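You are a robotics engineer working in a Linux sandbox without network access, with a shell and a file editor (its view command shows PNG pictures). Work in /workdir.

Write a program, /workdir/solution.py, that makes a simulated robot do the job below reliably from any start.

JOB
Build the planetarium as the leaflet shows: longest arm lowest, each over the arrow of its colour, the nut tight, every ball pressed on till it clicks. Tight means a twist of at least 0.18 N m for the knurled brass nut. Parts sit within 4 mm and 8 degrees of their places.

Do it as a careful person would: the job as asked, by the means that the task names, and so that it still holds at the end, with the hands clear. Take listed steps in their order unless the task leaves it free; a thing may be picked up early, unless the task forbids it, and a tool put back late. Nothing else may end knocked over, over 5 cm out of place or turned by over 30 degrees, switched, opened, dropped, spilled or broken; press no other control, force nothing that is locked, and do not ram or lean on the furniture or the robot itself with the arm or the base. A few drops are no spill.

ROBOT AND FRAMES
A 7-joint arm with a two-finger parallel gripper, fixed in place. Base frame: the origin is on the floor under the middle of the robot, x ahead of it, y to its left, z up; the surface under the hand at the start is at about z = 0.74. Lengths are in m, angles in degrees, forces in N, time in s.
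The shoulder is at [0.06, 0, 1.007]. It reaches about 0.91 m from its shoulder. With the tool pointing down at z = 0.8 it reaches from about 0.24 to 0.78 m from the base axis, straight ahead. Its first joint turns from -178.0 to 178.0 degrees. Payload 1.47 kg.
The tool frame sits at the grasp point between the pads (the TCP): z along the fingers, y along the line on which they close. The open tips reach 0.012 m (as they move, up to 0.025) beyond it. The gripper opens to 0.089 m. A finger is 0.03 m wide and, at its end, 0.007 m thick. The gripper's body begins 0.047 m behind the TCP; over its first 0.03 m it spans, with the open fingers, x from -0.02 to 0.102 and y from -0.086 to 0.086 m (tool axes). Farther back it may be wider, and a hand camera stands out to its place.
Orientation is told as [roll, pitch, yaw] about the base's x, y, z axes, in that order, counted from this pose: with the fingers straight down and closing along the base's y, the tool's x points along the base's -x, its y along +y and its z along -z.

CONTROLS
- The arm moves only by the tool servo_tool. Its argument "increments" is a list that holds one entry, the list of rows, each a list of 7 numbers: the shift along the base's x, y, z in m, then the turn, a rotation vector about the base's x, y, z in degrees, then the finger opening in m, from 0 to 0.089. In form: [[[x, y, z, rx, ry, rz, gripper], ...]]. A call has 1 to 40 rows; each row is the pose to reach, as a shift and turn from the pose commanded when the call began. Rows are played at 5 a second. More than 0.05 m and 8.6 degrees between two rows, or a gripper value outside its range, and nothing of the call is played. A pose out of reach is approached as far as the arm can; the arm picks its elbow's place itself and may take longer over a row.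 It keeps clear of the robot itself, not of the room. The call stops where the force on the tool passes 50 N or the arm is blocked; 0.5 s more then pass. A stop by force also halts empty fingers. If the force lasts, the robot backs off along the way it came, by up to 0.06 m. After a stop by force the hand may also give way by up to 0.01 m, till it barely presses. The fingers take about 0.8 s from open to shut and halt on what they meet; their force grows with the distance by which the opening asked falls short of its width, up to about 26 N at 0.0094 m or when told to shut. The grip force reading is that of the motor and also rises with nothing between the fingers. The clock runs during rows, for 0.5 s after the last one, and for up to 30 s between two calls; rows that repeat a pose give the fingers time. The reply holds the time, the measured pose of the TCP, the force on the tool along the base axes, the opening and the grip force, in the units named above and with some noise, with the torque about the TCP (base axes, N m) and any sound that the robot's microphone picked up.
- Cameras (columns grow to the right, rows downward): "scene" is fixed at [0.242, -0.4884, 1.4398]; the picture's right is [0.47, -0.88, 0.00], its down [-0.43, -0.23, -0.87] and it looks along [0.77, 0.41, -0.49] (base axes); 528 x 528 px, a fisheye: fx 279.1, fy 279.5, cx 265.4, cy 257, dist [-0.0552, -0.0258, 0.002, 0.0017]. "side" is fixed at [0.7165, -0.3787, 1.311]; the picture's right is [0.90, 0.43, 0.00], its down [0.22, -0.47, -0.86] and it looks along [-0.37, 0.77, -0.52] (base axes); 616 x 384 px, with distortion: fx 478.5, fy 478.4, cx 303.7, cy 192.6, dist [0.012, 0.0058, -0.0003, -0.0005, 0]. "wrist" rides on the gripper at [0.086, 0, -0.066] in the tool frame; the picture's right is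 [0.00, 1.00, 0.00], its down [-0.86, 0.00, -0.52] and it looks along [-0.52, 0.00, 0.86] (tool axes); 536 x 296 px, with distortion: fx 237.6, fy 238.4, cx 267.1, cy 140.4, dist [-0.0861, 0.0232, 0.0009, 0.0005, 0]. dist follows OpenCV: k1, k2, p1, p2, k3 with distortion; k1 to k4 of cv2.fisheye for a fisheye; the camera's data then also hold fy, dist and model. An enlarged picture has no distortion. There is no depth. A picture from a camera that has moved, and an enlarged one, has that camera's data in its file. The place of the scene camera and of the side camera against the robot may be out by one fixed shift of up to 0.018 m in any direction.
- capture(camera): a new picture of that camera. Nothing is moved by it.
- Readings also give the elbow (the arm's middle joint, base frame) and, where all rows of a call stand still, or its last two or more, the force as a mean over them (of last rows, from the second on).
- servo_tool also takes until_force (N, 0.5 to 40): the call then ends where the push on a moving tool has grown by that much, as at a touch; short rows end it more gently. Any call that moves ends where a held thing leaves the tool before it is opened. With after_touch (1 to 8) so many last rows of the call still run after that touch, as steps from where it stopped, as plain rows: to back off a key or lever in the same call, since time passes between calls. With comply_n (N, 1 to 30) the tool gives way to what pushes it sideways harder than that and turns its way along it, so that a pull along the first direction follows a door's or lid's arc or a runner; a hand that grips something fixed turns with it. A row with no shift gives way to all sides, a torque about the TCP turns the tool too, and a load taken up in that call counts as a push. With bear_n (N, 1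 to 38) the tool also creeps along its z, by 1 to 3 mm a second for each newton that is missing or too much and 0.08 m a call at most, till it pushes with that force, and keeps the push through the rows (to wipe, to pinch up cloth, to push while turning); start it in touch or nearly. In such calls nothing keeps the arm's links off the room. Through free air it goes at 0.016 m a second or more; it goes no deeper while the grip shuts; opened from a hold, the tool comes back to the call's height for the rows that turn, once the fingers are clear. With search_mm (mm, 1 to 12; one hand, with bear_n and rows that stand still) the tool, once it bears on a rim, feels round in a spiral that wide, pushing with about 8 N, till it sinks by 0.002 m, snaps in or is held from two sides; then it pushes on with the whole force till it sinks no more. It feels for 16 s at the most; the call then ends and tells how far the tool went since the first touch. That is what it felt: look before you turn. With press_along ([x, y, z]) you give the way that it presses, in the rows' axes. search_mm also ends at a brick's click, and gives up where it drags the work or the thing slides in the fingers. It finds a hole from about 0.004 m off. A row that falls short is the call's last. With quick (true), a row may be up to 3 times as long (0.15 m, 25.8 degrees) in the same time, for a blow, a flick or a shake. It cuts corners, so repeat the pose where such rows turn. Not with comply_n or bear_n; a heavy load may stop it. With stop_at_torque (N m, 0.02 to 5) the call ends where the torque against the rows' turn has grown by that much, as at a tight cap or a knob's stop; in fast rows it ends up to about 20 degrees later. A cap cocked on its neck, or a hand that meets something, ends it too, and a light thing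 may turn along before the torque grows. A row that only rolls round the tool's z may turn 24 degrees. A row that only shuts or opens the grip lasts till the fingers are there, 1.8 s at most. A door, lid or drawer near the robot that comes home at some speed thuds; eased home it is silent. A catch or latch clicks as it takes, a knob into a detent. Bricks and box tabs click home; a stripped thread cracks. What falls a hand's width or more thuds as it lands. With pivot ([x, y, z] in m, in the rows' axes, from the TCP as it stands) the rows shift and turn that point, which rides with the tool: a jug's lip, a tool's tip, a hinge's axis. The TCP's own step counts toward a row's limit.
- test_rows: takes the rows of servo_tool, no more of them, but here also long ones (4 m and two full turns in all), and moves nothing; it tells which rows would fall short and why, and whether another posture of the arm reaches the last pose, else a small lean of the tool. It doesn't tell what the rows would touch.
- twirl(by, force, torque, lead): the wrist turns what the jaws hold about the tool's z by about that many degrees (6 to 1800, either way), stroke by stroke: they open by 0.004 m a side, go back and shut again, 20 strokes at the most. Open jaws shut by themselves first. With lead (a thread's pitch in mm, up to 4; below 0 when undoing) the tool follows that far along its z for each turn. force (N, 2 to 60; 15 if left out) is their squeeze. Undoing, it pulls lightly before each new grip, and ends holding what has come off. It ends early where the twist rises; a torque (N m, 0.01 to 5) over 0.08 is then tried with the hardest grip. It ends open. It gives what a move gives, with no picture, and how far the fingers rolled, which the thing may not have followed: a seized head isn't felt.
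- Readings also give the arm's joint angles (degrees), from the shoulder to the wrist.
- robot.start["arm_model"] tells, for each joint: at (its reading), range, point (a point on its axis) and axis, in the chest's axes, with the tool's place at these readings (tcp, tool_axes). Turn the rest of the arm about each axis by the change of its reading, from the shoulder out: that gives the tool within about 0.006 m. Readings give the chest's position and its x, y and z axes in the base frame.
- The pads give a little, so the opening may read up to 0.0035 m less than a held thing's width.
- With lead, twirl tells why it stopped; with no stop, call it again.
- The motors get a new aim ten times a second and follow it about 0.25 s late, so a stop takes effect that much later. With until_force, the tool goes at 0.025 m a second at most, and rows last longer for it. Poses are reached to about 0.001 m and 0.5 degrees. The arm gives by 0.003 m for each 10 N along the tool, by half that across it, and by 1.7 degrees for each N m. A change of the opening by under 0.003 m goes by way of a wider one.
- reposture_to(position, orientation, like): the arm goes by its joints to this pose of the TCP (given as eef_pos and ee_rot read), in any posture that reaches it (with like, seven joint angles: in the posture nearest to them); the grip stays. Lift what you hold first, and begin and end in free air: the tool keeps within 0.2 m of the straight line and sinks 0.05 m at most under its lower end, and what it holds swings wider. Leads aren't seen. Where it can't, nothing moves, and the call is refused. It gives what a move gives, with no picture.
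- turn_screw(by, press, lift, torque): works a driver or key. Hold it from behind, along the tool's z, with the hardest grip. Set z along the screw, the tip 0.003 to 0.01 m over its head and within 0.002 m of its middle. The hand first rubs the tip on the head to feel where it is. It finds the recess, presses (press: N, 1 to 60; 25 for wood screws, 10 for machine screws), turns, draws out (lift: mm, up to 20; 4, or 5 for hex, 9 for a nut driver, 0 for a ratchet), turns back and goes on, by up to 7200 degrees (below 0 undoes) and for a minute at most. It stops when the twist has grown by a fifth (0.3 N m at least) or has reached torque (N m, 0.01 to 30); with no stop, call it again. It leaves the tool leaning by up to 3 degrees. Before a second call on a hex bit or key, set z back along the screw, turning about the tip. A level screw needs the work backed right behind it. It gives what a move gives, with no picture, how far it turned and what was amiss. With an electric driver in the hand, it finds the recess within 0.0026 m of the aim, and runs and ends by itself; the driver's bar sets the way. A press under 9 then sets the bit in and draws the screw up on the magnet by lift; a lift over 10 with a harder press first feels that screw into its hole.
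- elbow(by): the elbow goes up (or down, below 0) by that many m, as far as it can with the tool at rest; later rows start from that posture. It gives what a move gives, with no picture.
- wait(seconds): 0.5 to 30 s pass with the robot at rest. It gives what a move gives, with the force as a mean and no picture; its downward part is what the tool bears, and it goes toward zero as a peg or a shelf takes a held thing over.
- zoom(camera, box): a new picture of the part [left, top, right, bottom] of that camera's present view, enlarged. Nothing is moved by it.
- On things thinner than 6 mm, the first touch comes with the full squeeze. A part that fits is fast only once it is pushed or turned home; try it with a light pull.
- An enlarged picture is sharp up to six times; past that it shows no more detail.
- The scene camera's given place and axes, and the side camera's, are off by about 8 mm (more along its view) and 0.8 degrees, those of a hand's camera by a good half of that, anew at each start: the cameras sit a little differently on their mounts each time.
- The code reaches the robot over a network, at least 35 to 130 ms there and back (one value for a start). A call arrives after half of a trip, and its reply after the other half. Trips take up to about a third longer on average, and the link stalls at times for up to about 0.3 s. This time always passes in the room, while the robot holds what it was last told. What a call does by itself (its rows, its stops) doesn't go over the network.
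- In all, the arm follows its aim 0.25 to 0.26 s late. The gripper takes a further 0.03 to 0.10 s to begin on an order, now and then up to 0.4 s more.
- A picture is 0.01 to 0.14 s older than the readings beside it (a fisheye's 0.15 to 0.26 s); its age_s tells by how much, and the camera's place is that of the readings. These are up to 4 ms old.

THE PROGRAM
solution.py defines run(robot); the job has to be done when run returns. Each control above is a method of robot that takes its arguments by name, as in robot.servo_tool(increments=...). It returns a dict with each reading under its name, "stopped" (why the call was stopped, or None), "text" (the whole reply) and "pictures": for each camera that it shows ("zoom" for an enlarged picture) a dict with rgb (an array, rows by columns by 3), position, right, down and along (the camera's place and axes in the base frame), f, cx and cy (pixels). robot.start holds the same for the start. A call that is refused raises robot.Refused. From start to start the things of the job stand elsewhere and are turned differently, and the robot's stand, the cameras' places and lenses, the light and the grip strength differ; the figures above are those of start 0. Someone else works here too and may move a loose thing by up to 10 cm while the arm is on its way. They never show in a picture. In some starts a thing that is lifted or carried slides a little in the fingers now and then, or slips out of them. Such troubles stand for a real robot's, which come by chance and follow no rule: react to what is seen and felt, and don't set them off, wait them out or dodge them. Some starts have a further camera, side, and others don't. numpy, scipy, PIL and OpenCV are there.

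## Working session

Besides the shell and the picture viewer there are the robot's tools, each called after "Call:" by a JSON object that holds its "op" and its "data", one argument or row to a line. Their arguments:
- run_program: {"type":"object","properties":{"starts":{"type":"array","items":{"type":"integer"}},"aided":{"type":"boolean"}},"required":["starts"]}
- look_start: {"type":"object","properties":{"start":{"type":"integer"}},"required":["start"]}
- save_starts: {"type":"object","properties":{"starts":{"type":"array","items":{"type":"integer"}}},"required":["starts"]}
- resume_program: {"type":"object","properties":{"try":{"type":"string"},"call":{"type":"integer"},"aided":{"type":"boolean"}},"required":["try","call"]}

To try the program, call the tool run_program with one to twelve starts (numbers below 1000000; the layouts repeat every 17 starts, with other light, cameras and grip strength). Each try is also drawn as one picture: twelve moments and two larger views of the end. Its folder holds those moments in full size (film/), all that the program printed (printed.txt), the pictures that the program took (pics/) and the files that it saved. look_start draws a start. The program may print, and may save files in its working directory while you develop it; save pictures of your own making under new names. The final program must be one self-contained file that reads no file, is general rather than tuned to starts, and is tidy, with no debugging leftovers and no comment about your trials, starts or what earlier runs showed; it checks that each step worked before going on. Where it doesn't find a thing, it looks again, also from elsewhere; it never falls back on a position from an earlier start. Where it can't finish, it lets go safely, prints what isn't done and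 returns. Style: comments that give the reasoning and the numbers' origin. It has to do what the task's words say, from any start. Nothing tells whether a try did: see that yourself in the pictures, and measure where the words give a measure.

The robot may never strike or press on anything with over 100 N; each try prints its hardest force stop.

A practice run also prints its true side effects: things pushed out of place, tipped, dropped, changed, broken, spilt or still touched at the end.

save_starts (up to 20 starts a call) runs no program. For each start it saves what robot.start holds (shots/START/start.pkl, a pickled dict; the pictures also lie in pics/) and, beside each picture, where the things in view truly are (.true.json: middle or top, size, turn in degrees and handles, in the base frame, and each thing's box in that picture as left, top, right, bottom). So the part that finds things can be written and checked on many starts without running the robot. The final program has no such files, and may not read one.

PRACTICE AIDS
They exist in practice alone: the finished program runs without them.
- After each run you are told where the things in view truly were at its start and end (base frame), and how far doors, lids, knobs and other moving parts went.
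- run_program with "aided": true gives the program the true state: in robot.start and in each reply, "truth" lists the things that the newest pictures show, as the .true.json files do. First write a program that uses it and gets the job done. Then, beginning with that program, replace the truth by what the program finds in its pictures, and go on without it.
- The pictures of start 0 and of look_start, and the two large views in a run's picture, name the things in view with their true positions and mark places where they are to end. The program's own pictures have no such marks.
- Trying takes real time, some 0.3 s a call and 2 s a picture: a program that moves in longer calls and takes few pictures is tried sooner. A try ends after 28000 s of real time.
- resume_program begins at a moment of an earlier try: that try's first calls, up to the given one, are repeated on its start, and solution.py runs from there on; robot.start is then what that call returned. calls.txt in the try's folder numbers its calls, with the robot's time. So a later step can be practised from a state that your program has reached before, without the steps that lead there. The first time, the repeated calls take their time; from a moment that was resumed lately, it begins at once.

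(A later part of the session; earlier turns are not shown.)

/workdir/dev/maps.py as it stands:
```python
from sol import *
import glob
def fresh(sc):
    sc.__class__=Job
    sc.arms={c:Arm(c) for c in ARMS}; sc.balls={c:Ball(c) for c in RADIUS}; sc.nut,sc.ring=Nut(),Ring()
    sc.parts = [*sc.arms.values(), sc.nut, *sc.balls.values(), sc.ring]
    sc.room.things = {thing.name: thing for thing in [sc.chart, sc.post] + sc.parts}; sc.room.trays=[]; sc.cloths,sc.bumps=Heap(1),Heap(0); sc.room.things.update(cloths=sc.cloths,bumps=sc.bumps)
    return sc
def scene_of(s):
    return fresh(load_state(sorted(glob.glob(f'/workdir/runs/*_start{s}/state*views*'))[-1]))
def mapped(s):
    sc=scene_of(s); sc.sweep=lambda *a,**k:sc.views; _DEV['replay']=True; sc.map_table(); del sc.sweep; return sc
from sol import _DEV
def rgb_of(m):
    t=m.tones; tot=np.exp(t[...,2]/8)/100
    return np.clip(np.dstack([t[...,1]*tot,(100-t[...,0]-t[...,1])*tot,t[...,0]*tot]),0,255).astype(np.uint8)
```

```bash
cd /workdir; cat src/55_look.py src/47_tumble.py
```

```text
class Lookout(Scene):
    """Close looks at single things."""

    def others(self, part):
        return [thing for thing in self.room.things.values()
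                if thing is not part and (thing.pose is not None or thing.grip is not None)]

    def loose(self):
        return [part for part in self.parts if not part.seated and part.grip is None]

    def picture(self, part, margin=8):
        """An enlarged picture of a part, wherever it is."""
        T = part.pose if part.grip is None else self.hand.pose @ part.grip
        standing = isinstance(part, Arm) and part.grip is None and tilt_of(T) < 20
        points = part.beads[part.beads[:, 2] < 20] if standing else part.beads
        if part.grip is not None and isinstance(part, Arm):
            points = points[norm(apply(part.grip, points[:, :3])) < 60]
        return self.camera.frame(apply(T, points[:, :3]), margin + points[:, 3].max())

    def hidden(self, tools, targets, size, skip):
        """For each tool pose, how much of a target of that size is hidden: 0 if none, 1 at its middle."""
        spheres = self.room.spheres(skip)
        spheres = spheres[spheres[:, 2] + spheres[:, 3] > min(targets[0][2] + 5, 1000)]
        free = []
        for T, target in zip(tools, targets):
            sight = apply(T, self.camera.mount[:3, 3]) - target
            along = np.clip((spheres[:, :3] - target) @ sight / (sight @ sight), 0.1, 1)
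            free.append((norm(spheres[:, :3] - target - along[:, None] * sight) - spheres[:, 3]).min())
        return np.maximum(0, 1 - np.array(free) / size)

    def vantage(self, target, size, views, skip=()):
        """Go to the best of the views (cost, distance, yaw, lean, up) of a thing of that size.
        The more of it is hidden, the worse the view. The yaw taken, or None."""
        hand, room = self.hand, self.room
        poses = np.array([self.camera.viewpoint(target, *view[1:]) for view in views])
        joints, ok = hand.chain.solve(poses)
        costs = np.array([view[0] for view in views]) + hand.chain.strain(joints) / 2
        costs += np.abs(joints - hand.joints).max(1) / 100
        costs += 5 * self.hidden(poses, [target] * len(poses), size, skip)
        tries = 0
        for i in np.argsort(costs):
            if ok[i] and room.clearance(poses[i], OPEN, load=room.load)[0] >= 25 and room.arm_clearance(joints[i])[0] >= 15:
                if room.travel(poses[i], OPEN):
                    return views[i][2]
                tries += 1
                if tries == 4:
                    break
        return None

    def look_down_on(self, place, size, skip=(), distance=330):
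        """From 330 mm, a picture holds all that lies within a shove (100 mm) of the place."""
        views = [(abs(lean - 12) / 20 + extra / 60, distance + extra, yaw, lean, up) for yaw in np.arange(0, 360, 20)
                 for lean, up in ((12, 10), (24, 6), (-4, 10), (-20, 10)) for extra in (0, 60)]
        if self.vantage(place, size, views, skip) is None:
            return None
        return self.camera.frame(place + circle(125), 0)

    def look_aslant(self, part, distance=210):
        """Go to a close view of a part, from another side than the present one."""
        now = bearing(-self.hand.pose[:3, 0])
        views = [(max(0, 100 - abs(wrap(yaw - now))) / 15 + extra / 80 + abs(lean + 8) / 30, distance + extra, yaw, lean, 0)
                 for yaw in np.arange(0, 360, 20) for lean in (-8, 10, -22) for extra in (0, 70, 140)]
        self.vantage(part.spheres()[:, :3].mean(0), part.top[0], views, [part.name, "post"])

    def confirm(self, part, views, reach=0., least=0.5):
        """Refine the pose of a loose part that is within reach of it; False if its edges are not there."""
        T = snap(part, part.pose, views[-1], reach) if reach else part.pose
        sigma = 3, 3, 2 if isinstance(part, (Ball, Ring)) else 0.7, 0.2, 0.2, 2 * isinstance(part, Arm) + 0.01
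        T, share = fit(part, T, views, sigma, 2.5, self.others(part))
        log("confirm", part.name, share, T[:3, 3], T[:3, 3] - part.pose[:3, 3], rotvec(T[:3, :3] @ part.pose[:3, :3].T))
        if share > least:
            part.pose, part.merit = T, 1.
        return share > least

    def review(self, view):
        """Check the loose parts that should show in a view. Seek in it those that don't, and the doubtful ones."""
        if view.inside(view.pixels(self.chart.pose[:3, 3])):
            self.measure_chart(view)
        gone = [part for part in self.loose() if part.pose is None or part.merit < 0.45 or (
            view.inside(view.pixels(part.pose[:3, 3]), 20)
            and fit(part, part.pose, [view], (3, 3, 2, 0.2, 0.2, 2), 3, self.others(part))[1] < 0.35)]
        log("review", [part.name for part in gone])
        if gone:
            self.locate(gone, self.merge([view]), (0.45,))

    def rummage(self, part, views):
        """(merit, pose) for the ways in which a part may lie in the views, in any attitude, the best first."""
        others, found = self.others(part), []
        part.oriented = False
        guesses = Tint(part, views, [thing for thing in others if thing.merit > 0.4], self.room).guesses(
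            24 if isinstance(part, Nut) else 10)
        for score, T in guesses:
            if score > max(0.05, 0.7 * guesses[0][0]) and not (norm(part.ruled_out[:, :3] - T[:3, 3]) < 5).any():
                seen = [view for view in views if view.inside(view.pixels(apply(T, part.beads[:, :3]))).mean() > 0.5]
                T, share = fit(part, T, seen[-3:], (2, 2, 2, 4, 4, 4), 2.5, others)
                log("   guess", part.name, T[:3, 3], tilt_of(T), "score", score, "share", share)
                found.append((share * score / 0.35, T))
        return sorted(found, key=lambda entry: -entry[0])

    def untangle(self, part, view):
        """Find a part that may lie anyhow in a view, and measure it from two more sides. The views, or None."""
        views = [view]
        while True:
            merit, T = (self.rummage(part, views) + [(0, None)])[0]
            log("untangle", part.name, len(views), merit)
            if merit < 0.2 + 0.07 * len(views):
                return None
            # A ball's stub is sought later, and a nut that is nearly upright is quite so.
            level = isinstance(part, Ball) or isinstance(part, Nut) and tilt_of(T) < 10
            part.pose = pose(place=T[:3, 3]) if level else T
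            if len(views) == 3:
                part.merit = 1.
                return views
            self.look_aslant(part, 260)
            views.append(self.camera.frame(part.spheres()[:, :3], 25 + part.top[0] / 2))

    def inspect(self, part):
        """Close views of a part that is at or near its supposed place, or None."""
        last, ball = part.spheres()[:, :3].mean(0), isinstance(part, Ball)
        view = self.look_down_on(last, part.top[0], [part.name])
        if view is None:
            return None
        self.review(view)
        if ball or not part.tumbled:
            if norm(part.spheres()[:, :3].mean(0) - last) > 40:
                self.look_down_on(part.spheres()[:, :3].mean(0), part.top[0], [part.name])
            views = [self.picture(part, 14)]
            if self.orient(part, views) if ball else self.confirm(part, views, 6, 0.65):
                return views
        views = self.untangle(part, view)
        return views if views and (not ball or self.orient(part, views)) else None

    def seek(self, part, views, least):
        """Give a lost part its likeliest place in the views of a sweep, and leads."""
        self.locate([part], self.merge(views), (least,))
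        if part.pose is None or part.merit < 0.6:
            for merit, T in self.rummage(part, views)[:1]:
                if merit > least + 0.1:
                    part.leads = [part.pose] * (part.pose is not None) + list(part.leads)
                    part.pose, part.merit, part.tumbled = T, 0., True

    def find(self, part):
        """Close views of a loose part, wherever it has got to. If it is not where it was,
        it is sought near by, then at its leads, then all over the table from two heights."""
        sweeps = [(None, {})] * (part.pose is not None) + [(self.whole_table(), {})] + [
            (self.whole_table() + 7, dict(out=out, height=330)) for out in (400, 680)]
        while True:
            if part.pose is not None:
                last = part.pose[:3, 3]
                views = self.inspect(part)
                if views:
                    part.ruled_out, part.tumbled = Part.ruled_out, False
                    return views
                part.ruled_out = np.vstack([part.ruled_out, with_radius(part.pose[:3, 3], 5)])
                part.pose = None
            if part.leads and len(sweeps) < 4:
                part.pose, part.merit = part.leads.pop(0), 0.
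            elif sweeps:
                azimuths, where = sweeps.pop(0)
                views = self.sweep(self.azimuth(last) + np.array([-14, 0, 14]) if azimuths is None else azimuths, **where)
                if views:
                    self.seek(part, views, 0.4 if azimuths is None else 0.2)
            else:
                part.ruled_out = Part.ruled_out
                raise Trouble("it was not found")

    def stub(self, ball, views, ways, doubt=0.):
        """The likeliest of the ways for the stub to point, and the evidence for it, less its doubt."""
        T = ball.pose if ball.grip is None else views[0].tool @ ball.grip
        evidence = sum(stub_evidence(ball, view, apply(inverse(view.eye), T[:3, 3]), ways @ view.eye[:3, :3],
                                     self.others(ball)) for view in views) - doubt
        return ways[evidence.argmax()], evidence.max()

    def orient(self, ball, views):
        """Find a ball's centre and its stub, from slanting views that are added to views.
        A ball on its stub stands higher than one that has tipped over, whose stub shows
        from some side; a faint sign of it is followed up from there. False if there is no such ball."""
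        for ball.oriented in (True, False):
            if self.confirm(ball, views, 8):
                break
        else:
            return False
        ball.oriented, yaws, guess = False, [], None
        while not ball.oriented and len(yaws) < 6:
            sides = np.arange(0, 360, 15)
            dull = sum(np.maximum(0, (110 if guess is None else 50) - np.abs(wrap(sides - yaw))) for yaw in yaws) / 15
            dull += 0 * sides if guess is None else np.abs(wrap(sides - bearing(-guess))) / 30
            options = [(cost + extra / 80 + abs(lean + 14) / 40, 190 + extra, yaw, lean, up) for yaw, cost in zip(sides, dull)
                       for lean, up in ((-14, -10), (-30, 6), (-4, -10)) for extra in (0, 70, 150)]
            yaws.append(self.vantage(ball.pose[:3, 3], ball.top[0] + 5, options, [ball.name]))
            if yaws[-1] is None:
                break
            views.append(self.picture(ball, 6))
            ball.pose, share = fit(ball, ball.pose, views, (3, 3, 3, 0.01, 0.01, 0.01), 3, self.others(ball))
            if share < 0.3:
                return False
            way, evidence = self.stub(ball, views, directions(np.degrees(0.6 / ball.depth)))
            centre = ball.pose[:3, 3]
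            spare = centre[2] - self.room.ground(centre) - ball.depth
            log("orient", ball.name, share, "spare", spare, "tilt", angle_between(way, -Z), bearing(way), "evidence", evidence)
            if spare > -1.3 and (evidence < 14 or angle_between(way, -Z) < 15):
                way, ball.oriented = -Z, True
            elif len(yaws) > 1:
                agreed = guess is not None and angle_between(way, guess) < 10
                ball.oriented = evidence > (16 - 2 * len(yaws) if agreed else 14)
            ball.pose, guess = pose(swing(-Z, way), centre), way if evidence > 5 else None
        if not ball.oriented:
            raise Trouble("it was not seen which way its stub points")
        return True

    def measure_chart(self, view=None):
        """Measure the base from where the hand is; False if it is not seen at or near its place."""
        chart = self.chart
        view = view or self.camera.frame(apply(chart.pose, circle(80, CHART)), 5)
        for reach in (0, 14):
            T = snap(chart, chart.pose, view, reach) if reach else chart.pose
            T, share = fit(chart, T, [view], (4, 4, 0.1, 0.01, 0.01, 3), 4, self.others(chart))
            log("chart", share, T[:3, 3], T[:3, 3] - chart.pose[:3, 3], rotvec(T[:3, :3] @ chart.pose[:3, :3].T))
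            if share > 0.7:
                self.move_model(T)
                return True
        return False

    def watch_model(self):
        """Measure the base from above, and seek it if someone has moved it."""
        for attempt in range(3):
            if attempt:
                self.find_chart()
            model = [name for name, thing in self.room.things.items() if thing.seated or thing is self.post]
            self.look_down_on(apply(self.chart.pose, CHART * Z), 60, model, 360)
            if self.measure_chart():
                return
        raise Trouble("the base could not be measured")

    def measure_model(self, part):
        """Measure where the seat for a part is now; False if it is not seen. The base slides
        easily, and the square hole's play lets an arm point up to 2 degrees off its arrow."""
        seen = self.measure_chart()
        if isinstance(part, Ball):
            carrier = self.carrier(part)
            view = self.camera.frame(apply(carrier.pose, carrier.pins[part.colour] - 8 * Z), 20)
            sigma = (0.3, 0.3, 0.3, 0.2, 0.2, 2 if isinstance(carrier, Arm) else 0.01)
            T, share = fit(carrier, carrier.pose, [view], sigma, 5, self.others(carrier), carrier.pose[:3, :3])
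            log("arm", carrier.name, share, (inverse(carrier.pose) @ T)[:3, 3], rotvec(carrier.pose[:3, :3].T @ T[:3, :3]), "pin", apply(T, carrier.pins[part.colour]) - apply(carrier.pose, carrier.pins[part.colour]))
            if share > 0.6:
                carrier.pose, seen = T, True
        return seen

    def carrier(self, ball):
        return self.nut if ball.colour == "sun" else self.arms["green" if ball.colour == "moon" else ball.colour]

    def measure_grip(self, part):
        """Measure how the part sits in the fingers; False if it is not seen there. One picture
        tells little of the distance, so this relies on the part sliding only downward."""
        view, grip = self.picture(part), part.grip
        down = -view.tool[2, :3]
        axes = np.column_stack([unit(np.cross(Y, down)), Y, down])
        sigma = (0.2, 0.5, 2, 0.5, 0.7, 1.5 * isinstance(part, Arm) + 0.01)
        best = 0
        # A ball may have pivoted between the pads, so it is also tried without its stub.
        for part.oriented, slid in product((True, False)[:1 + isinstance(part, Ball)], (0, 4, -3, 8)):
            if best < 0.85:
                G, share = fit_in_hand(part, shifted(grip, slid * down), view, sigma, 3, axes)
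                if share > best + (0.15 if part.oriented else 0.25):
                    part.grip, best = G, share
        if isinstance(part, Ball):
            before = -(view.tool @ part.grip)[:3, 2]
            ways = directions(np.degrees(0.25 / part.depth), before, 30)
            way, evidence = self.stub(part, [view], ways, angle_between(ways, before) / 2)
            log("stub in hand", angle_between(way, before), evidence)
            if evidence > 6:
                part.grip[:3, :3] = swing(-part.grip[:3, 2], way @ view.tool[:3, :3]) @ part.grip[:3, :3]
            part.oriented = True
        G = part.grip
        log("grip", part.name, best, G[:3, 3], (G[:3, 3] - grip[:3, 3]) @ axes, rotvec(G[:3, :3] @ grip[:3, :3].T), self.hand.gap)
        self.hold(part, G if best > 0.45 else grip)
        return best > 0.45

    def hold(self, part, grip):
        part.pose, part.grip = None, grip
        self.room.load = moved(grip, part.beads)

    def unhold(self, part):
        part.pose, part.grip = self.hand.pose @ part.grip, None
        self.room.load = None


# ------------------------------------------------------------------ parts in any attitude

class Tint:
    """Where views show a part's hue, apart from the things that are known, and which poses explain that."""

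    def __init__(self, part, views, others, room):
        self.part, self.room, self.images = part, room, {}
        points, self.normals = part.skin()
        self.middle = np.array([part.length / 2, 0, part.top[1] / 3])
        self.points = points - self.middle
        for view in views:
            zoom = view.f / norm(view.on_plane(np.array([view.width, view.height]) / 2, room.table) - view.eye[:3, 3])
            free = view.depths(others, 1) > 1e3
            tones = tone(cv2.blur(view.rgb, (2, 2)), view.source.balance)
            like = np.float32(np.minimum(1, 1.4 * likeness(tones, part.hue, 1.2)) * free)
            if isinstance(part, Ring):      # it has the wood's hue, but is lighter
                like *= np.clip(tones[..., 2] - cv2.GaussianBlur(tones[..., 2], (0, 0), 20 * zoom), 0, 1)
            # What has the hue all round, like a cloth, counts for nothing.
            like = (like - 0.25 - 0.75 * cv2.GaussianBlur(like, (0, 0), (12 + part.top[0] / 2) * zoom)) * free
            self.images[view] = [cv2.GaussianBlur(like, (0, 0), blur * zoom) for blur in (2.5, 0.8)]

    def score(self, turns, places, fine):
        """The tint summed over the area that the part covers in the views, up to about 0.6, for poses given
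        by its turn and the place of its middle. It can't be in the ground, and mostly lies on it."""
        count = 300 if fine else 70
        points = self.points[:count] @ turns.transpose(0, 2, 1) + places[:, None]
        total, shown = np.zeros(len(places)), np.zeros(len(places))
        for view, images in self.images.items():
            near = view.inside(view.pixels(places), -20)
            pixels = view.pixels(points[near])
            facing = (unit(view.eye[:3, 3] - places[near])[:, None] @ turns[near])[:, 0] @ self.normals[:count].T
            inside = view.inside(pixels)
            total[near] += 4 * (sample(images[fine], pixels) * np.maximum(facing, 0) * inside).mean(1)
            shown[near] += inside.mean(1)
        over = (points[:, ::3, 2] - self.room.ground(points[:, ::3])).min(1)
        return total / np.maximum(shown, 1) - np.maximum(0.0006 * over, -0.01 * (over + 2))

    def guesses(self, count):
        """The likeliest poses, all different, with their scores."""
        part, room, spots = self.part, self.room, []
        for view, (coarse, _) in self.images.items():
            places = view.on_plane(np.argwhere(coarse > 0.05)[:, ::-1], room.table)
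            order = np.argsort(-coarse[coarse > 0.05])
            order = order[np.unique((places[order] / 4.5).round(), axis=0, return_index=True)[1]]
            spots += [(value, view, place) for value, place in zip(coarse[coarse > 0.05][order], places[order])]
        yaws = np.arange(0, 360, 6 if isinstance(part, Arm) else 20 if isinstance(part, Nut) else 360)
        attitudes, found = part.attitudes(), []
        turns = np.vstack([rot(yaws[:, None] * Z) @ attitude for attitude in attitudes])
        heights = np.repeat([part.height(R) + R[2] @ self.middle for R in attitudes], len(yaws))
        for _, view, place in sorted(spots, key=lambda spot: -spot[0])[:160]:
            ray = (view.eye[:3, 3] - place) / (view.eye[2, 3] - room.table)
            # Near the model it may hang on a beam.
            for extra in (0, 18, 40, 65, 90) if norm(place - room.chart.pose[:3, 3]) < 150 else (4,):
                places = place + (heights + extra)[:, None] * ray
                found.append((self.score(turns, places, False), turns, places))
        if not found:
            return []
        scores, turns, places = map(np.concatenate, zip(*found))
        marks = np.array([0 * Z, *getattr(part, "pins", {}).values()]) - self.middle
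        marks, found = marks @ turns.transpose(0, 2, 1) + places[:, None], []
        for _ in range(count):
            best = scores.argmax()
            found.append(self.refine(turns[best], places[best]))
            scores[norm(marks - marks[best]).max(1) < 8 + part.length / 5] = -np.inf
        return sorted(found, key=lambda entry: -entry[0])

    def refine(self, turn, place):
        """A random search round a pose, ever narrower."""
        random = np.random.default_rng(0)
        for spread in 0.82 ** np.arange(14):
            steps = random.normal(size=(120, 6)) * spread * (random.random((120, 6)) < 0.5)
            steps[0] = 0
            turns, places = turn @ rot(12 * steps[:, 3:]), place + 6 * steps[:, :3]
            scores = self.score(turns, places, int(spread < 0.5))
            turn, place = turns[scores.argmax()], places[scores.argmax()]
        return scores.max(), pose(turn, place - turn @ self.middle)
```

```bash
cd /workdir; cat src/20_robot.py src/30_room.py
```

```text
# ------------------------------------------------------------------ the robot

OPEN = 89.
# The hand camera's nominal place in the tool frame (columns: right, down, along).
MOUNT = pose(rot(-31.09 * Y) @ rot(90 * Z), (86.4, 0, -66.3))


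def finger_reach(gap):
    """How far the tips lie beyond the TCP: each finger swings on 55 mm links,
    which gives the stated 12 mm when open and 25 mm at most."""
    return np.sqrt(55 ** 2 - (gap / 2 - 9) ** 2) - 30


def hand_boxes(gap):
    """The hand as boxes (x0, x1, y0, y1, z0, z1) in the tool frame, from the stated
    sizes and from pictures of it. The first four are the fingers."""
    g, tip = gap / 2, finger_reach(gap)
    elbow = 54 + 0.36 * gap
    side = [(-16, 16, g, g + 7, tip - 42, tip), (-10, 10, g + 7, g + 14, tip - 42, tip - 11),
            (-17, 17, min(g, 14), g + 22, -60, tip - 40), (-17, 17, g + 22, g + 36, -70, tip - 52),
            (-10, 10, 40, elbow, -100, tip - 58)]
    boxes = [b for x0, x1, y0, y1, z0, z1 in side
             for b in ((x0, x1, y0, y1, z0, z1), (x0, x1, -y1, -y0, z0, z1))]
    return np.array(boxes + [
        (-22, 31, -53, 53, -77, -47), (-38, 38, -53, 53, -150, -77),     # body
        (-57, -25, -19, 19, -118, -76),                                  # box on its back
        (68, 104, -16, 16, -86, -48),                                    # camera
        (55, 75, -7, 7, -106, -78), (35, 55, -7, 7, -125, -95),          # its stick
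        (-48, 48, -55, 55, -290, -150)], float)                          # wrist


class Chain:
    """The arm's kinematics, from robot.start, for many postures at once."""

    def __init__(self, start):
        model = start["arm_model"]
        chest = pose(np.array(start["chest axes"]).T, 1000 * np.array(start["chest position"]))
        self.points = apply(chest, 1000 * np.array(model["point"]))
        self.axes = unit(np.array(model["axis"]) @ chest[:3, :3].T)
        self.at = np.array(model["at"], float)
        self.tool = chest @ pose(rot(rotvec(np.array(model["tool_axes"]).T)),
                                 1000 * np.array(model["tcp"]))
        self.shoulder = self.points[0]
        # Plans keep 10 degrees off every stop. They also keep the elbow bent and the
        # wrist short of straight, where the joints would have to race.
        self.low, self.high = np.array(model["range"], float).T + [[10], [-10]]
        self.low[3], self.low[5] = 28, 8

    def forward(self, joints):
        """Tool poses, and each joint's point and axis."""
        n = len(joints)
        R, p = np.tile(np.eye(3), (n, 1, 1)), np.zeros((n, 3))
        points, axes = np.empty((n, 7, 3)), np.empty((n, 7, 3))
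        turns = rot(((joints - self.at)[..., None] * self.axes).reshape(-1, 3)).reshape(n, 7, 3, 3)
        for j, (point, axis) in enumerate(zip(self.points, self.axes)):
            points[:, j], axes[:, j] = R @ point + p, R @ axis
            R = R @ turns[:, j]
            p = points[:, j] - R @ point
        T = np.tile(np.eye(4), (n, 1, 1))
        T[:, :3, :3], T[:, :3, 3] = R, p
        return T @ self.tool, points, axes

    def solve(self, goals, near=None):
        """Joint angles for each tool pose, with the elbow as upright as may be,
        and whether the pose is reached."""
        goals = np.asarray(goals).reshape(-1, 4, 4)
        if near is None:
            q = np.tile([0., 10, 0, 100, 0, 70, 0], (len(goals), 1))
            q[:, 0] = bearing(goals[:, :3, 3] - 250 * goals[:, :3, 2] - self.shoulder)
            upright = np.array([swing(T[:3, 2], -Z) @ T[:3, 0] for T in goals])
            q[:, 6] = wrap(q[:, 0] - bearing(upright))
        else:
            q = np.broadcast_to(near, (len(goals), 7))
        q = np.clip(q, self.low, self.high)
        for step in range(24):
            T, points, axes = self.forward(q)
            # 4 mm count as much as one degree.
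            miss = np.hstack([(goals[:, :3, 3] - T[:, :3, 3]) / 4,
                              rotvec(goals[:, :3, :3] @ T[:, :3, :3].transpose(0, 2, 1))])
            J = np.concatenate([np.cross(axes, T[:, None, :3, 3] - points) * np.pi / 720, axes], 2)
            slope = (J @ miss[..., None])[..., 0]
            pull = 3e-3 if step < 17 else 0
            slope[:, 2] -= pull * q[:, 2]
            held = ((q <= self.low) & (slope < 0)) | ((q >= self.high) & (slope > 0))
            damping = 2e-3 + 1e4 * held + pull * (np.arange(7) == 2)
            H = J @ J.transpose(0, 2, 1) + damping[:, :, None] * np.eye(7)
            change = np.linalg.solve(H, slope[..., None])[..., 0]
            change /= np.maximum(1, np.abs(change).max(1, keepdims=True) / 20)
            q = np.clip(q + change, self.low, self.high)
        return q, norm(miss) < 0.15

    @staticmethod
    def strain(joints):
        """0 for an easy posture; grows with a swung elbow, a stretched arm or a flat wrist."""
        q = np.atleast_2d(joints)
        return (np.abs(q[:, 2]) / 40 + np.maximum(0, 45 - q[:, 3]) / 20
                + np.maximum(0, 25 - q[:, 5]) / 15 + np.maximum(0, np.abs(q[:, 6]) - 140) / 40
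                + np.maximum(0, q[:, 3] - 160) / 15)


class Hand:
    """The robot's controls, in absolute poses."""

    def __init__(self, robot):
        self.robot = robot
        self.chain = Chain(robot.start)
        self.heard = ""
        self.note(robot.start)
        self.aim = self.pose.copy()     # what the robot takes to be the commanded pose
        self.opening = OPEN

    def note(self, reply):
        turn = Rotation.from_euler("xyz", reply["ee_rot"], degrees=True).as_matrix()
        self.pose = pose(turn @ pointing_down(0), 1000 * np.array(reply["eef_pos"]))
        self.joints = np.array(reply["joint angles"], float)
        self.gap = 1000 * reply["finger_gap"]
        self.force = np.array(reply.get("mean force", reply["force"]), float)
        self.stopped = reply["stopped"] or ""
        self.text = reply["text"]
        self.heard += self.text.partition("heard:")[2].partition("\n")[0]

    def heard_snap(self):
        return "snap" in self.heard or "click" in self.heard

    def rows(self, poses):
        return [[[*map(float, (T[:3, 3] - self.aim[:3, 3]) / 1000),
                  *map(float, rotvec(T[:3, :3] @ self.aim[:3, :3].T)),
                  float(self.opening / 1000)] for T in poses]]

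    def play(self, poses, opening=None, rest=1, **options):
        """Go through the poses, five a second. False if the robot stopped short."""
        if opening is not None:
            self.opening = float(np.clip(opening, 0, OPEN))
        poses = list(poses) + [poses[-1]] * rest
        while poses:
            # A row is a turn from the call's start, so a call stays well under half a turn.
            far = [i for i, T in enumerate(poses) if apart(self.aim, T)[1] > 165]
            count = min([40] + far)
            now, poses = poses[:count], poses[count:]
            self.note(self.robot.servo_tool(increments=self.rows(now), **options))
            short = self.stopped or "out of reach" in self.text
            if short or "bear_n" in options:
                self.aim = self.pose.copy()
                return not short
            self.aim = now[-1].copy()
        return True

    def line(self, goal, step=20., opening=None, rest=1, **options):
        """A straight move, step mm a row."""
        distance, angle = apart(self.aim, goal)
        n = max(1, int(np.ceil(max(distance / step, angle / 7))))
        poses = [between(self.aim, goal, (i + 1) / n) for i in range(n)]
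        return self.play(poses, opening, rest, **options)

    def reposture(self, goal, joints):
        """Go by the joints. A wide swing is made in parts, as the robot allows 0.2 m off the chord."""
        count = int(np.abs(joints - self.joints)[0] / 70) + 1
        postures = np.linspace(self.joints, joints, count + 1)[1:]
        for T, like in zip([*self.chain.forward(postures)[0][:-1], goal], postures):
            angles = Rotation.from_matrix(T[:3, :3] @ pointing_down(0)).as_euler("xyz", degrees=True)
            try:
                self.note(self.robot.reposture_to(position=(T[:3, 3] / 1000).tolist(),
                                                  orientation=angles.tolist(), like=like.tolist()))
            except self.robot.Refused:
                return False
            log("  reposture", self.joints, np.abs(like - self.joints).max())
            self.aim = self.pose.copy() if self.stopped else T.copy()
            if self.stopped:
                return False
        return True

    def grip(self, opening):
        return self.play([self.aim], opening, rest=2)

    def twirl(self, **how):
        self.note(self.robot.twirl(**how))
        self.aim, self.opening = self.pose.copy(), self.gap

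    def settle(self, goal, within, tries=6):
        """The joints stick and slip by some 0.5 mm at the tool, so close in on the
        goal by its reading; within is the sideways error that will do."""
        for _ in range(tries):
            miss = goal[:3, 3] - self.pose[:3, 3]
            distance, angle = apart(self.pose, goal)
            if norm(miss[:2]) < within and distance < within + 0.8 and angle < 0.5:
                return True
            self.trim(0.7)
            self.line(goal, 5)
        return False

    def trim(self, share):
        """At rest in free air, a steady gap between aim and reading is an error of the aim."""
        self.aim = between(self.aim, self.pose, share)

    def wait(self, seconds=0.5):
        self.note(self.robot.wait(seconds=seconds))

    def reaches(self, poses):
        """The robot's own verdict on a path."""
        picks = np.unique(np.linspace(0, len(poses) - 1, min(len(poses), 12)).round().astype(int))
        try:
            reply = self.robot.test_rows(increments=self.rows([poses[i] for i in picks]))
        except self.robot.Refused:
            return True
        return "would fall short" not in reply["text"]


# ------------------------------------------------------------------ clearance and paths

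class Room:
    """What is known to stand on the table, as spheres, and how far the hand keeps from it."""

    def __init__(self, hand, chart):
        self.hand, self.chart = hand, chart
        self.table = 740.       # as stated; measured once the star chart is found
        self.fog = 150.         # until the table is mapped, anything might stand this high
        self.trays = []
        self.things = {}        # name: anything with a spheres() method
        self.load = None        # spheres of the held part, in the tool frame
        foot = hand.chain.shoulder * (1, 1, 0)
        self.column = beads(foot + 700 * Z, foot + 1020 * Z, 75, 40)

    def spheres(self, skip=()):
        return np.vstack([self.column] + [t.spheres() for name, t in self.things.items()
                                          if name not in skip and t.pose is not None])

    def ground(self, points):
        """The height of the table, tray or chart under each point."""
        points = np.asarray(points, float)
        height = np.full(points.shape[:-1], self.table)
        for tray in self.trays:
            inward = (tray.half - np.abs(apply(inverse(tray.pose), points)[..., :2])).min(-1)
            height = height + np.where(inward > 7, TRAY_FLOOR, TRAY_RIM) * (inward > -1.5)
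        if self.chart.pose is not None:
            height = height + CHART * (norm(points[..., :2] - self.chart.pose[:2, 3]) < 91)
        return height

    def clearance(self, poses, gap, skip=(), load=None, tips=0., horizon=30.):
        """For each tool pose, the least distance of hand and load to anything (up to
        horizon). The fingertips may come nearer to the floor by tips."""
        poses = np.asarray(poses).reshape(-1, 4, 4)
        boxes = hand_boxes(gap)
        middle, half = (boxes[:, ::2] + boxes[:, 1::2]) / 2, (boxes[:, 1::2] - boxes[:, ::2]) / 2
        points = (middle[:, None] + half[:, None] * corners(-1, 1, -1, 1, -1, 1)).reshape(-1, 3) @ poses[:, :3, :3].transpose(0, 2, 1)
        points += poses[:, None, :3, 3]
        height = points[..., 2] - self.ground(points) - self.fog
        height[:, :16] += tips
        least = np.minimum(height.min(1), horizon)
        spheres = self.spheres(skip)
        for i, T in enumerate(poses):
            local = (spheres[:, :3] - T[:3, 3]) @ T[:3, :3]
            near = (np.abs(local - (23, 0, -132)) - spheres[:, 3:] < np.add((81, 87, 158), horizon)).all(1)
            if near.any():
                beyond = np.abs(local[near, None] - middle) - half
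                distance = norm(np.maximum(beyond, 0)) + np.minimum(beyond.max(-1), 0)
                least[i] = min(least[i], (distance.min(1) - spheres[near, 3]).min())
            if load is not None:
                low, high = load[:, :3].min(0), load[:, :3].max(0)
                reach = spheres[:, 3:] + load[:, 3].max() + horizon
                near = ((local > low - reach) & (local < high + reach)).all(1)
                if near.any():
                    distance = norm(local[near, None] - load[:, :3]) - load[:, 3] - spheres[near, 3:]
                    least[i] = min(least[i], distance.min())
                world = apply(T, load[:, :3])
                least[i] = min(least[i], (world[:, 2] - load[:, 3] - self.ground(world) - self.fog).min())
        return least

    def arm_clearance(self, joints):
        """The same for the forearm and wrist links, which are about 100 mm thick."""
        points = self.hand.chain.forward(np.atleast_2d(joints))[1]
        share = np.linspace(0.3, 1, 5)[:, None]
        links = points[:, 3, None] * (1 - share) + points[:, 5, None] * share
        spheres = self.spheres()[len(self.column):]
        spheres = spheres[spheres[:, 2] + spheres[:, 3] > self.table + 60]
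        least = links[..., 2].min(1) - self.table
        if len(spheres):
            least = np.minimum(least, (norm(links[:, :, None] - spheres[:, :3]) - spheres[:, 3]).min((1, 2)))
        return least - 70

    def raised(self, T, joints, height):
        """Reachable poses over a pose, with their postures. Where the reach demands it,
        they are drawn in or point more outward."""
        if T[2, 3] >= height - 5:
            return [(T, joints)]
        inward = unit((self.hand.chain.shoulder - T[:3, 3]) * (1, 1, 0))
        tries = [pose(rot(lean * np.cross(Z, inward)) @ T[:3, :3], T[:3, 3] + (height - T[2, 3]) * Z + d * inward) for d, lean in (
            (0, 0), (15, 0), (0, 8), (30, 0), (0, 16), (50, 0), (25, 16), (75, 0), (110, 0), (-30, 0), (-60, 0))]
        return [(A, q) for A, q, ok in zip(tries, *self.hand.chain.solve(tries, joints)) if ok][:3]

    def passes(self, legs, gap, load, ends):
        """Whether straight legs keep 20 mm from everything. Less will do straight over an end
        that is itself closer; ends are given as (pose, clearance)."""
        for A, B in legs:
            path = np.array(straight(A, B))
            need = np.full(len(path), 20.)
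            for end, room in ends:
                way = path[:, :3, 3] - end[:3, 3]
                need = np.minimum(need, min(room, 6) - 2 + 0.02 * norm(way) + 0.3 * norm(way[:, :2]))
            if (self.clearance(path, gap, load=load, horizon=20) < need).any():
                return False
        return True

    def way_out(self, T, gap, load):
        """The corners of a way from a pose to one with open air over it: a short rise and
        a level move, if it is under a beam of the model. None if there is no such way."""
        room = self.clearance(T, gap, load=load)[0]
        if self.passes([(T, shifted(T, 220 * Z))], gap, load, [(T, room)]):
            return []
        for far in (20, 45, 75, 110, 160):
            found = []
            for up in (0, 10, 25):
                A = shifted(T, up * Z)
                for B in (shifted(A, far * heading(yaw)) for yaw in range(0, 360, 24)):
                    if self.clearance(straight(B, shifted(B, 220 * Z))[::2], gap, load=load, horizon=8).min() > min(room + up, 7):
                        rooms = self.clearance(straight(T, A) + straight(A, B, 5), gap, load=load, horizon=15)
                        if rooms.min() > min(room - 0.5, 3):
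                            found.append((rooms.mean(), A, B))
            for _, A, B in sorted(found, key=lambda entry: -entry[0])[:4]:
                if (self.hand.chain.solve([B, shifted(B, 40 * Z)])[1].all()
                        and self.passes([(B, shifted(B, 220 * Z))], gap, load, [(B, self.clearance(B, gap, load=load)[0])])):
                    return [A, B]
        return None

    def route(self, goal, joints, gap, by_joints):
        """The lowest clear way to the goal, as the pose to rise to, the pose to sink from and
        the posture there. A crossing by the joints is less exact than rows and keeps 35 mm."""
        hand, load = self.hand, self.load
        ends = [(T, self.clearance(T, g, load=load)[0]) for T, g in ((hand.aim, hand.gap), (goal, gap))]
        tops = []
        # The fingers take their new opening while the hand is up.
        for (T, _), q, g in zip(ends, (hand.joints, joints), (hand.gap, gap)):
            heights = [T[2, 3]] + [h for h in self.table + np.arange(80, 401, 40) if h > T[2, 3] + 15]
            clear = [(top for top in self.raised(T, q, height) if self.passes([(T, top[0])], g, load, ends)) for height in heights]
            tops.append([top for choices in clear for top in islice(choices, 1)])
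        for (A, qa), (B, qb) in sorted(product(*tops), key=lambda pair: pair[0][0][2, 3] + pair[1][0][2, 3]):
            if by_joints:
                crossing = hand.chain.forward(np.linspace(qa, qb, int(np.abs(qb - qa).max() / 2.5) + 2))[0]
                clear = all(self.clearance(some, hand.gap, load=load, horizon=40).min() >= 35
                            for some in (crossing[[0, -1]], crossing[::5], crossing))
            else:
                clear = self.passes([(A, B)], max(gap, hand.gap), load, ends)
            if clear:
                return A, B, qb
        return None

    def travel(self, goal, opening=None, rest=2):
        """Bring the hand to a pose, with that opening if it is empty.
        False if there is no way or the move was stopped."""
        hand = self.hand
        opening = opening if self.load is None else None
        out, into = self.way_out(hand.aim, hand.gap, self.load), self.way_out(goal, opening or hand.gap, self.load)
        if into is None:
            log("no way into", goal[:3, 3])
            return False
        if out or into:
            log("  ways", [T[:3, 3] - hand.aim[:3, 3] for T in out or []], [T[:3, 3] - goal[:3, 3] for T in into])
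        stops = into[::-1] + [goal]
        return (all(hand.line(T, 10, until_force=8) for T in out or []) and self.cross(stops[0], opening, rest)
                and all(hand.line(T, 10, rest=rest, until_force=8) for T in stops[1:]))

    def cross(self, goal, opening, rest):
        hand = self.hand
        joints, ok = hand.chain.solve(goal)
        near, near_ok = hand.chain.solve(goal, hand.joints)
        if near_ok[0] and (not ok[0] or hand.chain.strain(near)[0] < hand.chain.strain(joints)[0] + 0.7):
            joints, ok = near, near_ok
        if not ok[0]:
            log("no IK for", goal[:3, 3])
            return False
        # In straight moves the elbow drifts and the wrist can't unwind, so long ones go by the joints.
        swivel = np.abs(joints[0] - hand.joints)
        far = swivel[[0, 2, 4]].max() > 35 or swivel[6] > 130 or apart(hand.aim, goal)[0] > 300
        step = 45 if self.load is None else 36
        for by_joints in (far, not far):
            way = self.route(goal, joints[0], opening or hand.gap, by_joints)
            if way is None:
                continue
            A, B, posture = way
            up, down = paced(hand.aim, A, step), paced(B, goal, step) or [goal]
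            # The arm rounds off corners, so it pauses before it sinks among things.
            # A first row that only works the fingers lasts till they are there.
            pause = [B] * int(B[2, 3] > goal[2, 3] + 5 or opening not in (None, hand.opening))
            if by_joints:
                if up and not hand.play(up, rest=0):
                    return False
                if hand.reposture(B, posture):
                    return hand.play(pause + down, opening, rest)
                if hand.stopped:
                    return False
                # The robot won't swing a load past things that are near, but rows can take the same way.
                arc = list(hand.chain.forward(np.linspace(hand.joints, posture, 600))[0])
                rows = thinned([hand.aim] + arc + [B], step - 8)
                log("  own swing", len(rows), self.clearance(rows, hand.gap, load=self.load).min())
                if not self.fog and self.clearance(rows, hand.gap, load=self.load).min() > 25 and hand.reaches(rows + down):
                    return hand.play(rows, rest=1) and hand.play(pause + down, opening, rest)
            elif hand.reaches(up + paced(A, B, step) + down):
                over = paced(A, B, step) + pause
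                if opening not in (None, hand.opening):
                    return (not up or hand.play(up, rest=0)) and hand.play([A] + over + down, opening, rest)
                return hand.play(up + up[-1:] + over + down, opening, rest)
        log("no way to", goal[:3, 3])
        return False


def straight(A, B, step=12):
    distance, angle = apart(A, B)
    shares = np.linspace(0, 1, int(max(distance / step, angle / 3)) + 2)
    if angle < 1e-6:
        return [shifted(A, share * (B - A)[:3, 3]) for share in shares]
    return [between(A, B, share) for share in shares]


def thinned(poses, step):
    """Rows along a finely sampled path."""
    rows = poses[:1]
    for T in poses[1:-1]:
        distance, angle = apart(rows[-1], T)
        if distance > step or angle > 6:
            rows.append(T)
    return rows[1:] + poses[-1:]


def paced(A, B, step):
    """Rows from one pose to another, within the robot's limits per row and eased at both ends."""
    distance, angle = apart(A, B)
    if distance < 0.01 and angle < 0.01:
        return []
    n = int(np.ceil(max(distance / step, angle / 8) + 1))
    speed = np.minimum(1, np.minimum(np.arange(n) + 1, n - np.arange(n)) / 2)
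    return [between(A, B, share) for share in np.cumsum(speed) / speed.sum()]
```

```bash
cd /workdir/dev; cat harness.py; cat t_up.py; cat fake.py; cat ../build.py
```

```text
# ====================== dev harness (never in the final build)
import pickle as _pk, time as _time, os as _os, traceback as _tb, sys as _sys, io as _io
np.set_printoptions(precision=2, suppress=True, linewidth=200)
_DEV = dict(n=0, out=None, clock=0, t0=_time.time())
def log(*a):
    f = _DEV['out'] or _sys.stdout
    print('[%d %.0fs]' % (_DEV['n'], _DEV['clock']), *[round(float(x), 2) if isinstance(x, (float, np.floating)) else x for x in a], file=f, flush=True)
class _P(_pk.Pickler):
    def persistent_id(self, o):
        if isinstance(o, _Proxy): return ('robot',)
        if isinstance(o, type) and globals().get(o.__name__) is o and o.__module__ == _P.__module__: return ('cls', o.__name__)
    def reducer_override(self, o):
        if isinstance(o, Part) or (type(o).__module__ == _P.__module__ and not isinstance(o, type) and not callable(o)):
            return (_mk_new(), (type(o),), o.__dict__)
        return NotImplemented
def _mk_new():
    import copyreg
    return copyreg._reconstructor if False else object.__new__
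def load_state(path, robot=None):
    class U(_pk.Unpickler):
        def persistent_load(self, p): return robot if p[0] == 'robot' else globals()[p[1]]
    job = U(open(path, 'rb')).load()
    if not hasattr(job, 'bumps'):
        job.cloths, job.bumps = Heap(1), Heap(0)
        for k in [k for k in job.room.things if k.startswith('cloth ')]: job.cloths.enter(job.room.things.pop(k).beads)
        job.room.things.update(cloths=job.cloths, bumps=job.bumps)
    job.room.chart = job.chart; job.chart.placed = None, None
    for b in getattr(job, 'parts', []):
        if isinstance(b, (Ball, Arm)): b.__dict__.update(type(b)(b.colour).__dict__); b.placed = None, None
    return job
class Cloth(Part): pass
def checkpoint(job, name):
    if _DEV.get('replay'): return
    with open('state_%04d_%s.pkl' % (_DEV['n'], name.replace(' ', '_')), 'wb') as f: _P(f).dump(job)
def keep(job, views):
    if _DEV.get('replay'): return
    job.views = views; checkpoint(job, 'views'); del job.views
class _Proxy:
    def __init__(s, robot):
        s._r = robot; s.start = robot.start; s.Refused = robot.Refused; s._f = open('log.pkl', 'wb'); s._w('start', {}, robot.start)
    def _w(s, name, k, d):
        if isinstance(d, dict) and 'pictures' in d:
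            d = dict(d, pictures={c: dict(p, rgb=cv2.imencode('.png', p['rgb'], [cv2.IMWRITE_PNG_COMPRESSION, 1])[1]) for c, p in d['pictures'].items()})
        _pk.dump((_DEV['n'], name, k, d), s._f); s._f.flush()
    def __getattr__(s, name):
        if name.startswith('_'): raise AttributeError(name)
        def call(**k):
            try: d = getattr(s._r, name)(**k)
            except s.Refused as e:
                log('REFUSED', name, e); s._w(name, k, str(e)); raise
            _DEV['n'] += 1; _DEV['clock'] = d.get('clock', _DEV['clock']); s._w(name, k, d)
            if 'eef_pos' in d:
                extra = [l for l in d['text'].split('\n') if l.split(':')[0] not in ('clock','eef_pos','ee_rot','force','mean force','ft_torque','finger_gap','grip_force','joint angles','elbow','chest position','chest axes',"joints allow a turn about the tool's z of")]
                if extra: log('  <%s>' % name, ' '.join(extra)[:330])
            return d
        return call
def read_log(path):
    f = open(path, 'rb')
    while True:
        try: n, name, k, d = _pk.load(f)
        except EOFError: return
        if isinstance(d, dict):
            for p in d.get('pictures', {}).values(): p['rgb'] = cv2.imdecode(p['rgb'], 1)
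        yield n, name, k, d
class Replay(_Proxy):
    class Refused(Exception): pass
    class End(BaseException): pass
    def __init__(s, folder, after=0):
        s._it = read_log(folder + '/log.pkl'); n, _, _, s.start = next(s._it); _DEV['replay'] = True
        while n < after: n = next(s._it)[0]
        _DEV['n'] = n; s._peek = None
    def __getattr__(s, name):
        if name.startswith('_'): raise AttributeError(name)
        def call(**k):
            while True:
                item = s._peek or next(s._it, None); s._peek = None
                if item is None: raise s.End()
                n, nm, _, d = item
                if nm == name: break
                if name == 'test_rows': s._peek = item; return dict(text='', stopped=None)
                if name != 'zoom' and nm == 'zoom': log('replay: no', name, 'here'); s._peek = item; return s._last
                log('replay: skipping', nm, 'for', name)
                if isinstance(d, dict) and 'eef_pos' in d: s._last = d
            _DEV['n'] = n
            if isinstance(d, str): raise s.Refused(d)
            if 'eef_pos' in d: s._last = d; _DEV['clock'] = d['clock']
            return d
        return call
_plain_run = run
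def run(robot):
    _DEV['out'] = open('out.txt', 'w')
    if RESUME: _DEV['n'] = int(_os.path.basename(RESUME).split('_')[1])
    p = _Proxy(robot)
    try:
        if RESUME: resume(load_state(RESUME, p))
        else: _plain_run(p)
    except Exception:
        log(_tb.format_exc()); print(_tb.format_exc()[-700:])
    log('end; real', _time.time() - _DEV['t0'])
from fake import *
j=blind(int(sys.argv[1]))
def lg(*a):
    if a[0] in('plan','TROUBLE') or str(a[0]).startswith('no '): print('    ',*[round(x,1) if isinstance(x,float) else x for x in a],flush=True)
sol.log=lg
free=np.array([(norm(j.room.spheres()[:,:2]-s[:2])).min() for s in j.spots]); out=norm((j.spots-j.hand.chain.shoulder)[:,:2])
spot=j.spots[(free-abs(out-500)/3).argmax()]; print(spot)
rng=np.random.default_rng(0)
for name in sys.argv[2:]:
    part=j.room.things[name.replace('_',' ')]; keep0=part.pose
    for R in part.attitudes()[1:] or [np.eye(3)]:
        R=rot(rng.uniform(0,360)*Z)@R; part.pose=pose(R,spot+part.height(R)*Z-R@(part.length/2*X)*(1,1,0)); print(name,'tilt %.0f'%tilt_of(part.pose),R[2],flush=True)
        for k in range(3):
            t=time.time(); picks=j.picks(part); g=j.any_grip(part,picks)
            if g is None: print('   no grip',len(picks)); break
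            G=inverse(g.tool)@part.pose; j.hold(part,G); j.width=g.width
            T,op=j.parking(part,g.width); part.grip=None; j.room.load=None
            print('   width',g.width,'cost %.1f lean %.0f'%(g.cost,np.degrees(np.arcsin(g.tool[2,0]))),'->',None if T is None else ('tilt %.0f'%tilt_of(T),T[2,:3]),'%.0fs'%(time.time()-t),flush=True)
            if T is None or tilt_of(T)<1: break
            part.pose=T
    part.pose=keep0
"""Kinematic stand-in: the whole job with perfect sight, to test planning and routing."""
from maps import *
import sol,sys,time,traceback,os
from scipy.spatial.transform import Rotation
class Fake:
    class Refused(Exception): pass
    def __init__(s,job): s.j=job; s.T=job.hand.pose.copy(); s.q=job.hand.joints.copy(); s.gap=job.hand.gap; s.t=0; s.carry=[]; s.width=0
    def reply(s,text=''):
        ee=Rotation.from_matrix(s.T[:3,:3]@pointing_down(0)).as_euler('xyz',degrees=True)
        return {'ee_rot':ee,'eef_pos':s.T[:3,3]/1000,'joint angles':s.q,'finger_gap':s.gap/1000,'force':[0,0,0],'stopped':None,'text':text+' heard: snap'}
    def step(s,T,q):
        ch=s.j.hand.chain; lo,hi=ch.low.copy(),ch.high.copy(); ch.low=lo-9; ch.high=hi+9
        r=ch.solve(T,q); ch.low,ch.high=lo,hi; return r[0][0],r[1][0]
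    def poses(s,inc): 
        A=s.j.hand.aim
        return [pose(rot(np.array(r[3:6]))@A[:3,:3],A[:3,3]+1000*np.array(r[:3])) for r in inc[0]]
    def test_rows(s,increments):
        q=s.q
        for T in s.poses(increments):
            q,ok=s.step(T,q)
            if not ok: return {'text':'would fall short'}
        return {'text':''}
    def servo_tool(s,increments,**k):
        P=s.poses(increments); prev=s.j.hand.aim
        assert len(P)<=40
        for T in P:
            d,a=apart(prev,T); assert d<50 and a<8.6,(d,a); prev=T
            s.t+=.2
            if s.j.room.load is not None: s.carry.append((T[2,3]-s.j.room.table))
        for T in P[::-4][::-1]:
            s.q,ok=s.step(T,s.q)
        if not ok: print('   OUT OF REACH',T[:3,3])
        s.T=T; s.gap=max(1000*increments[0][-1][6],s.width); s.t+=.5
        return s.reply()
    def reposture_to(s,position,orientation,like):
        s.T=pose(Rotation.from_euler('xyz',orientation,degrees=True).as_matrix()@pointing_down(0),1000*np.array(position)); s.q=np.array(like); s.t+=3
        if s.j.room.load is not None: s.carry+= [s.T[2,3]-s.j.room.table]*15
        return s.reply()
    def wait(s,seconds): return s.reply()
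    def twirl(s,**k): r=s.reply(); r['stopped']='torque'; return r
class Blind(Job):
    def find(self,part):
        if self.look_down_on(part.pose[:3,3],part.top[0],[part.name]) is None: print('   NO VIEW',part.name)
        return []
    def picture(self,*a): return 1
    def confirm(self,*a): return True
    def take(self,part,grasp,views):
        self.hand.robot.width=grasp.width; super().take(part,grasp,views); self.hand.robot.width=grasp.width
    def unhold(self,part):
        super().unhold(part); self.hand.robot.width=0
        if not isinstance(part,Nut): part.pose=shifted(part.pose,3*Z)
    def measure_grip(self,part): return True
    def measure_model(self,part): return True
    def measure_chart(self,*a): return True
    def check(self,part): part.pose,part.seated=self.seat(part),True; return True
    def screw(self,nut):
        self.present(nut); self.unhold(nut); self.back_off(40,44); self.check(nut)
def blind(s):
    j=mapped(s); j.hand.heard=""; j.__class__=Blind; j.hand.robot=Fake(j); j.camera.frame=lambda *a:1
    return j
if __name__=='__main__':
    for s in map(int,sys.argv[1:]):
        sol.log=lambda *a:None
        j=blind(s); t0=time.time(); plans=[]
        def lg(*a):
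            if a[0]=='plan' and not a[2]: plans.append(a[1])
            if str(a[0]).startswith(('no ','TROUBLE','  ways')+(('parking','plan') if os.environ.get('V') else ())): print('  ',*a,flush=True)
        sol.log=lg; print('==',s,flush=True)
        try:
            j.clear_site(); j.finish(); j.stand_clear()
        except Exception: print(traceback.format_exc()[-600:])
        c=np.array(j.hand.robot.carry)
        print('  regrasps',plans,'sim %.0f real %.0f carry %.0fs, height pct'%(j.hand.robot.t,time.time()-t0,len(c)/5),np.percentile(c,[25,50,75,95]),flush=True)
#!/usr/bin/env python3
"""build.py [final] [resume=state.pkl] [tail=file.py]"""
import glob,sys,ast,re
opt=dict((a.split('=')+[1])[:2] for a in sys.argv[1:])
src=''.join(open(f).read() for f in sorted(glob.glob('/workdir/src/*.py')))
if 'final' in opt:
    lines=src.split('\n'); drop=set()
    for n in ast.walk(ast.parse(src)):
        if isinstance(n,ast.Expr) and isinstance(n.value,ast.Call) and getattr(n.value.func,'id','') in('log','checkpoint','keep'):
            drop|=set(range(n.lineno-1,n.end_lineno))
    src='\n'.join(l for i,l in enumerate(lines) if i not in drop)
    src=re.sub(r'\n{4,}','\n\n\n',src).rstrip()+'\n'
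else:
    r=sorted(glob.glob('/workdir/runs/'+opt['resume']))[0] if 'resume' in opt else None
    src+='\nRESUME=%r\n'%r+'def resume(job): job.finish()\n'
    if 'tail' in opt: src+=open(opt['tail']).read()
    src+=open('/workdir/dev/harness.py').read()
    open('/workdir/dev/sol.py','w').write(src)
    if r: print(r)
compile(src,'solution.py','exec')
if 'offline' not in opt: open('/workdir/solution.py','w').write(src)
```

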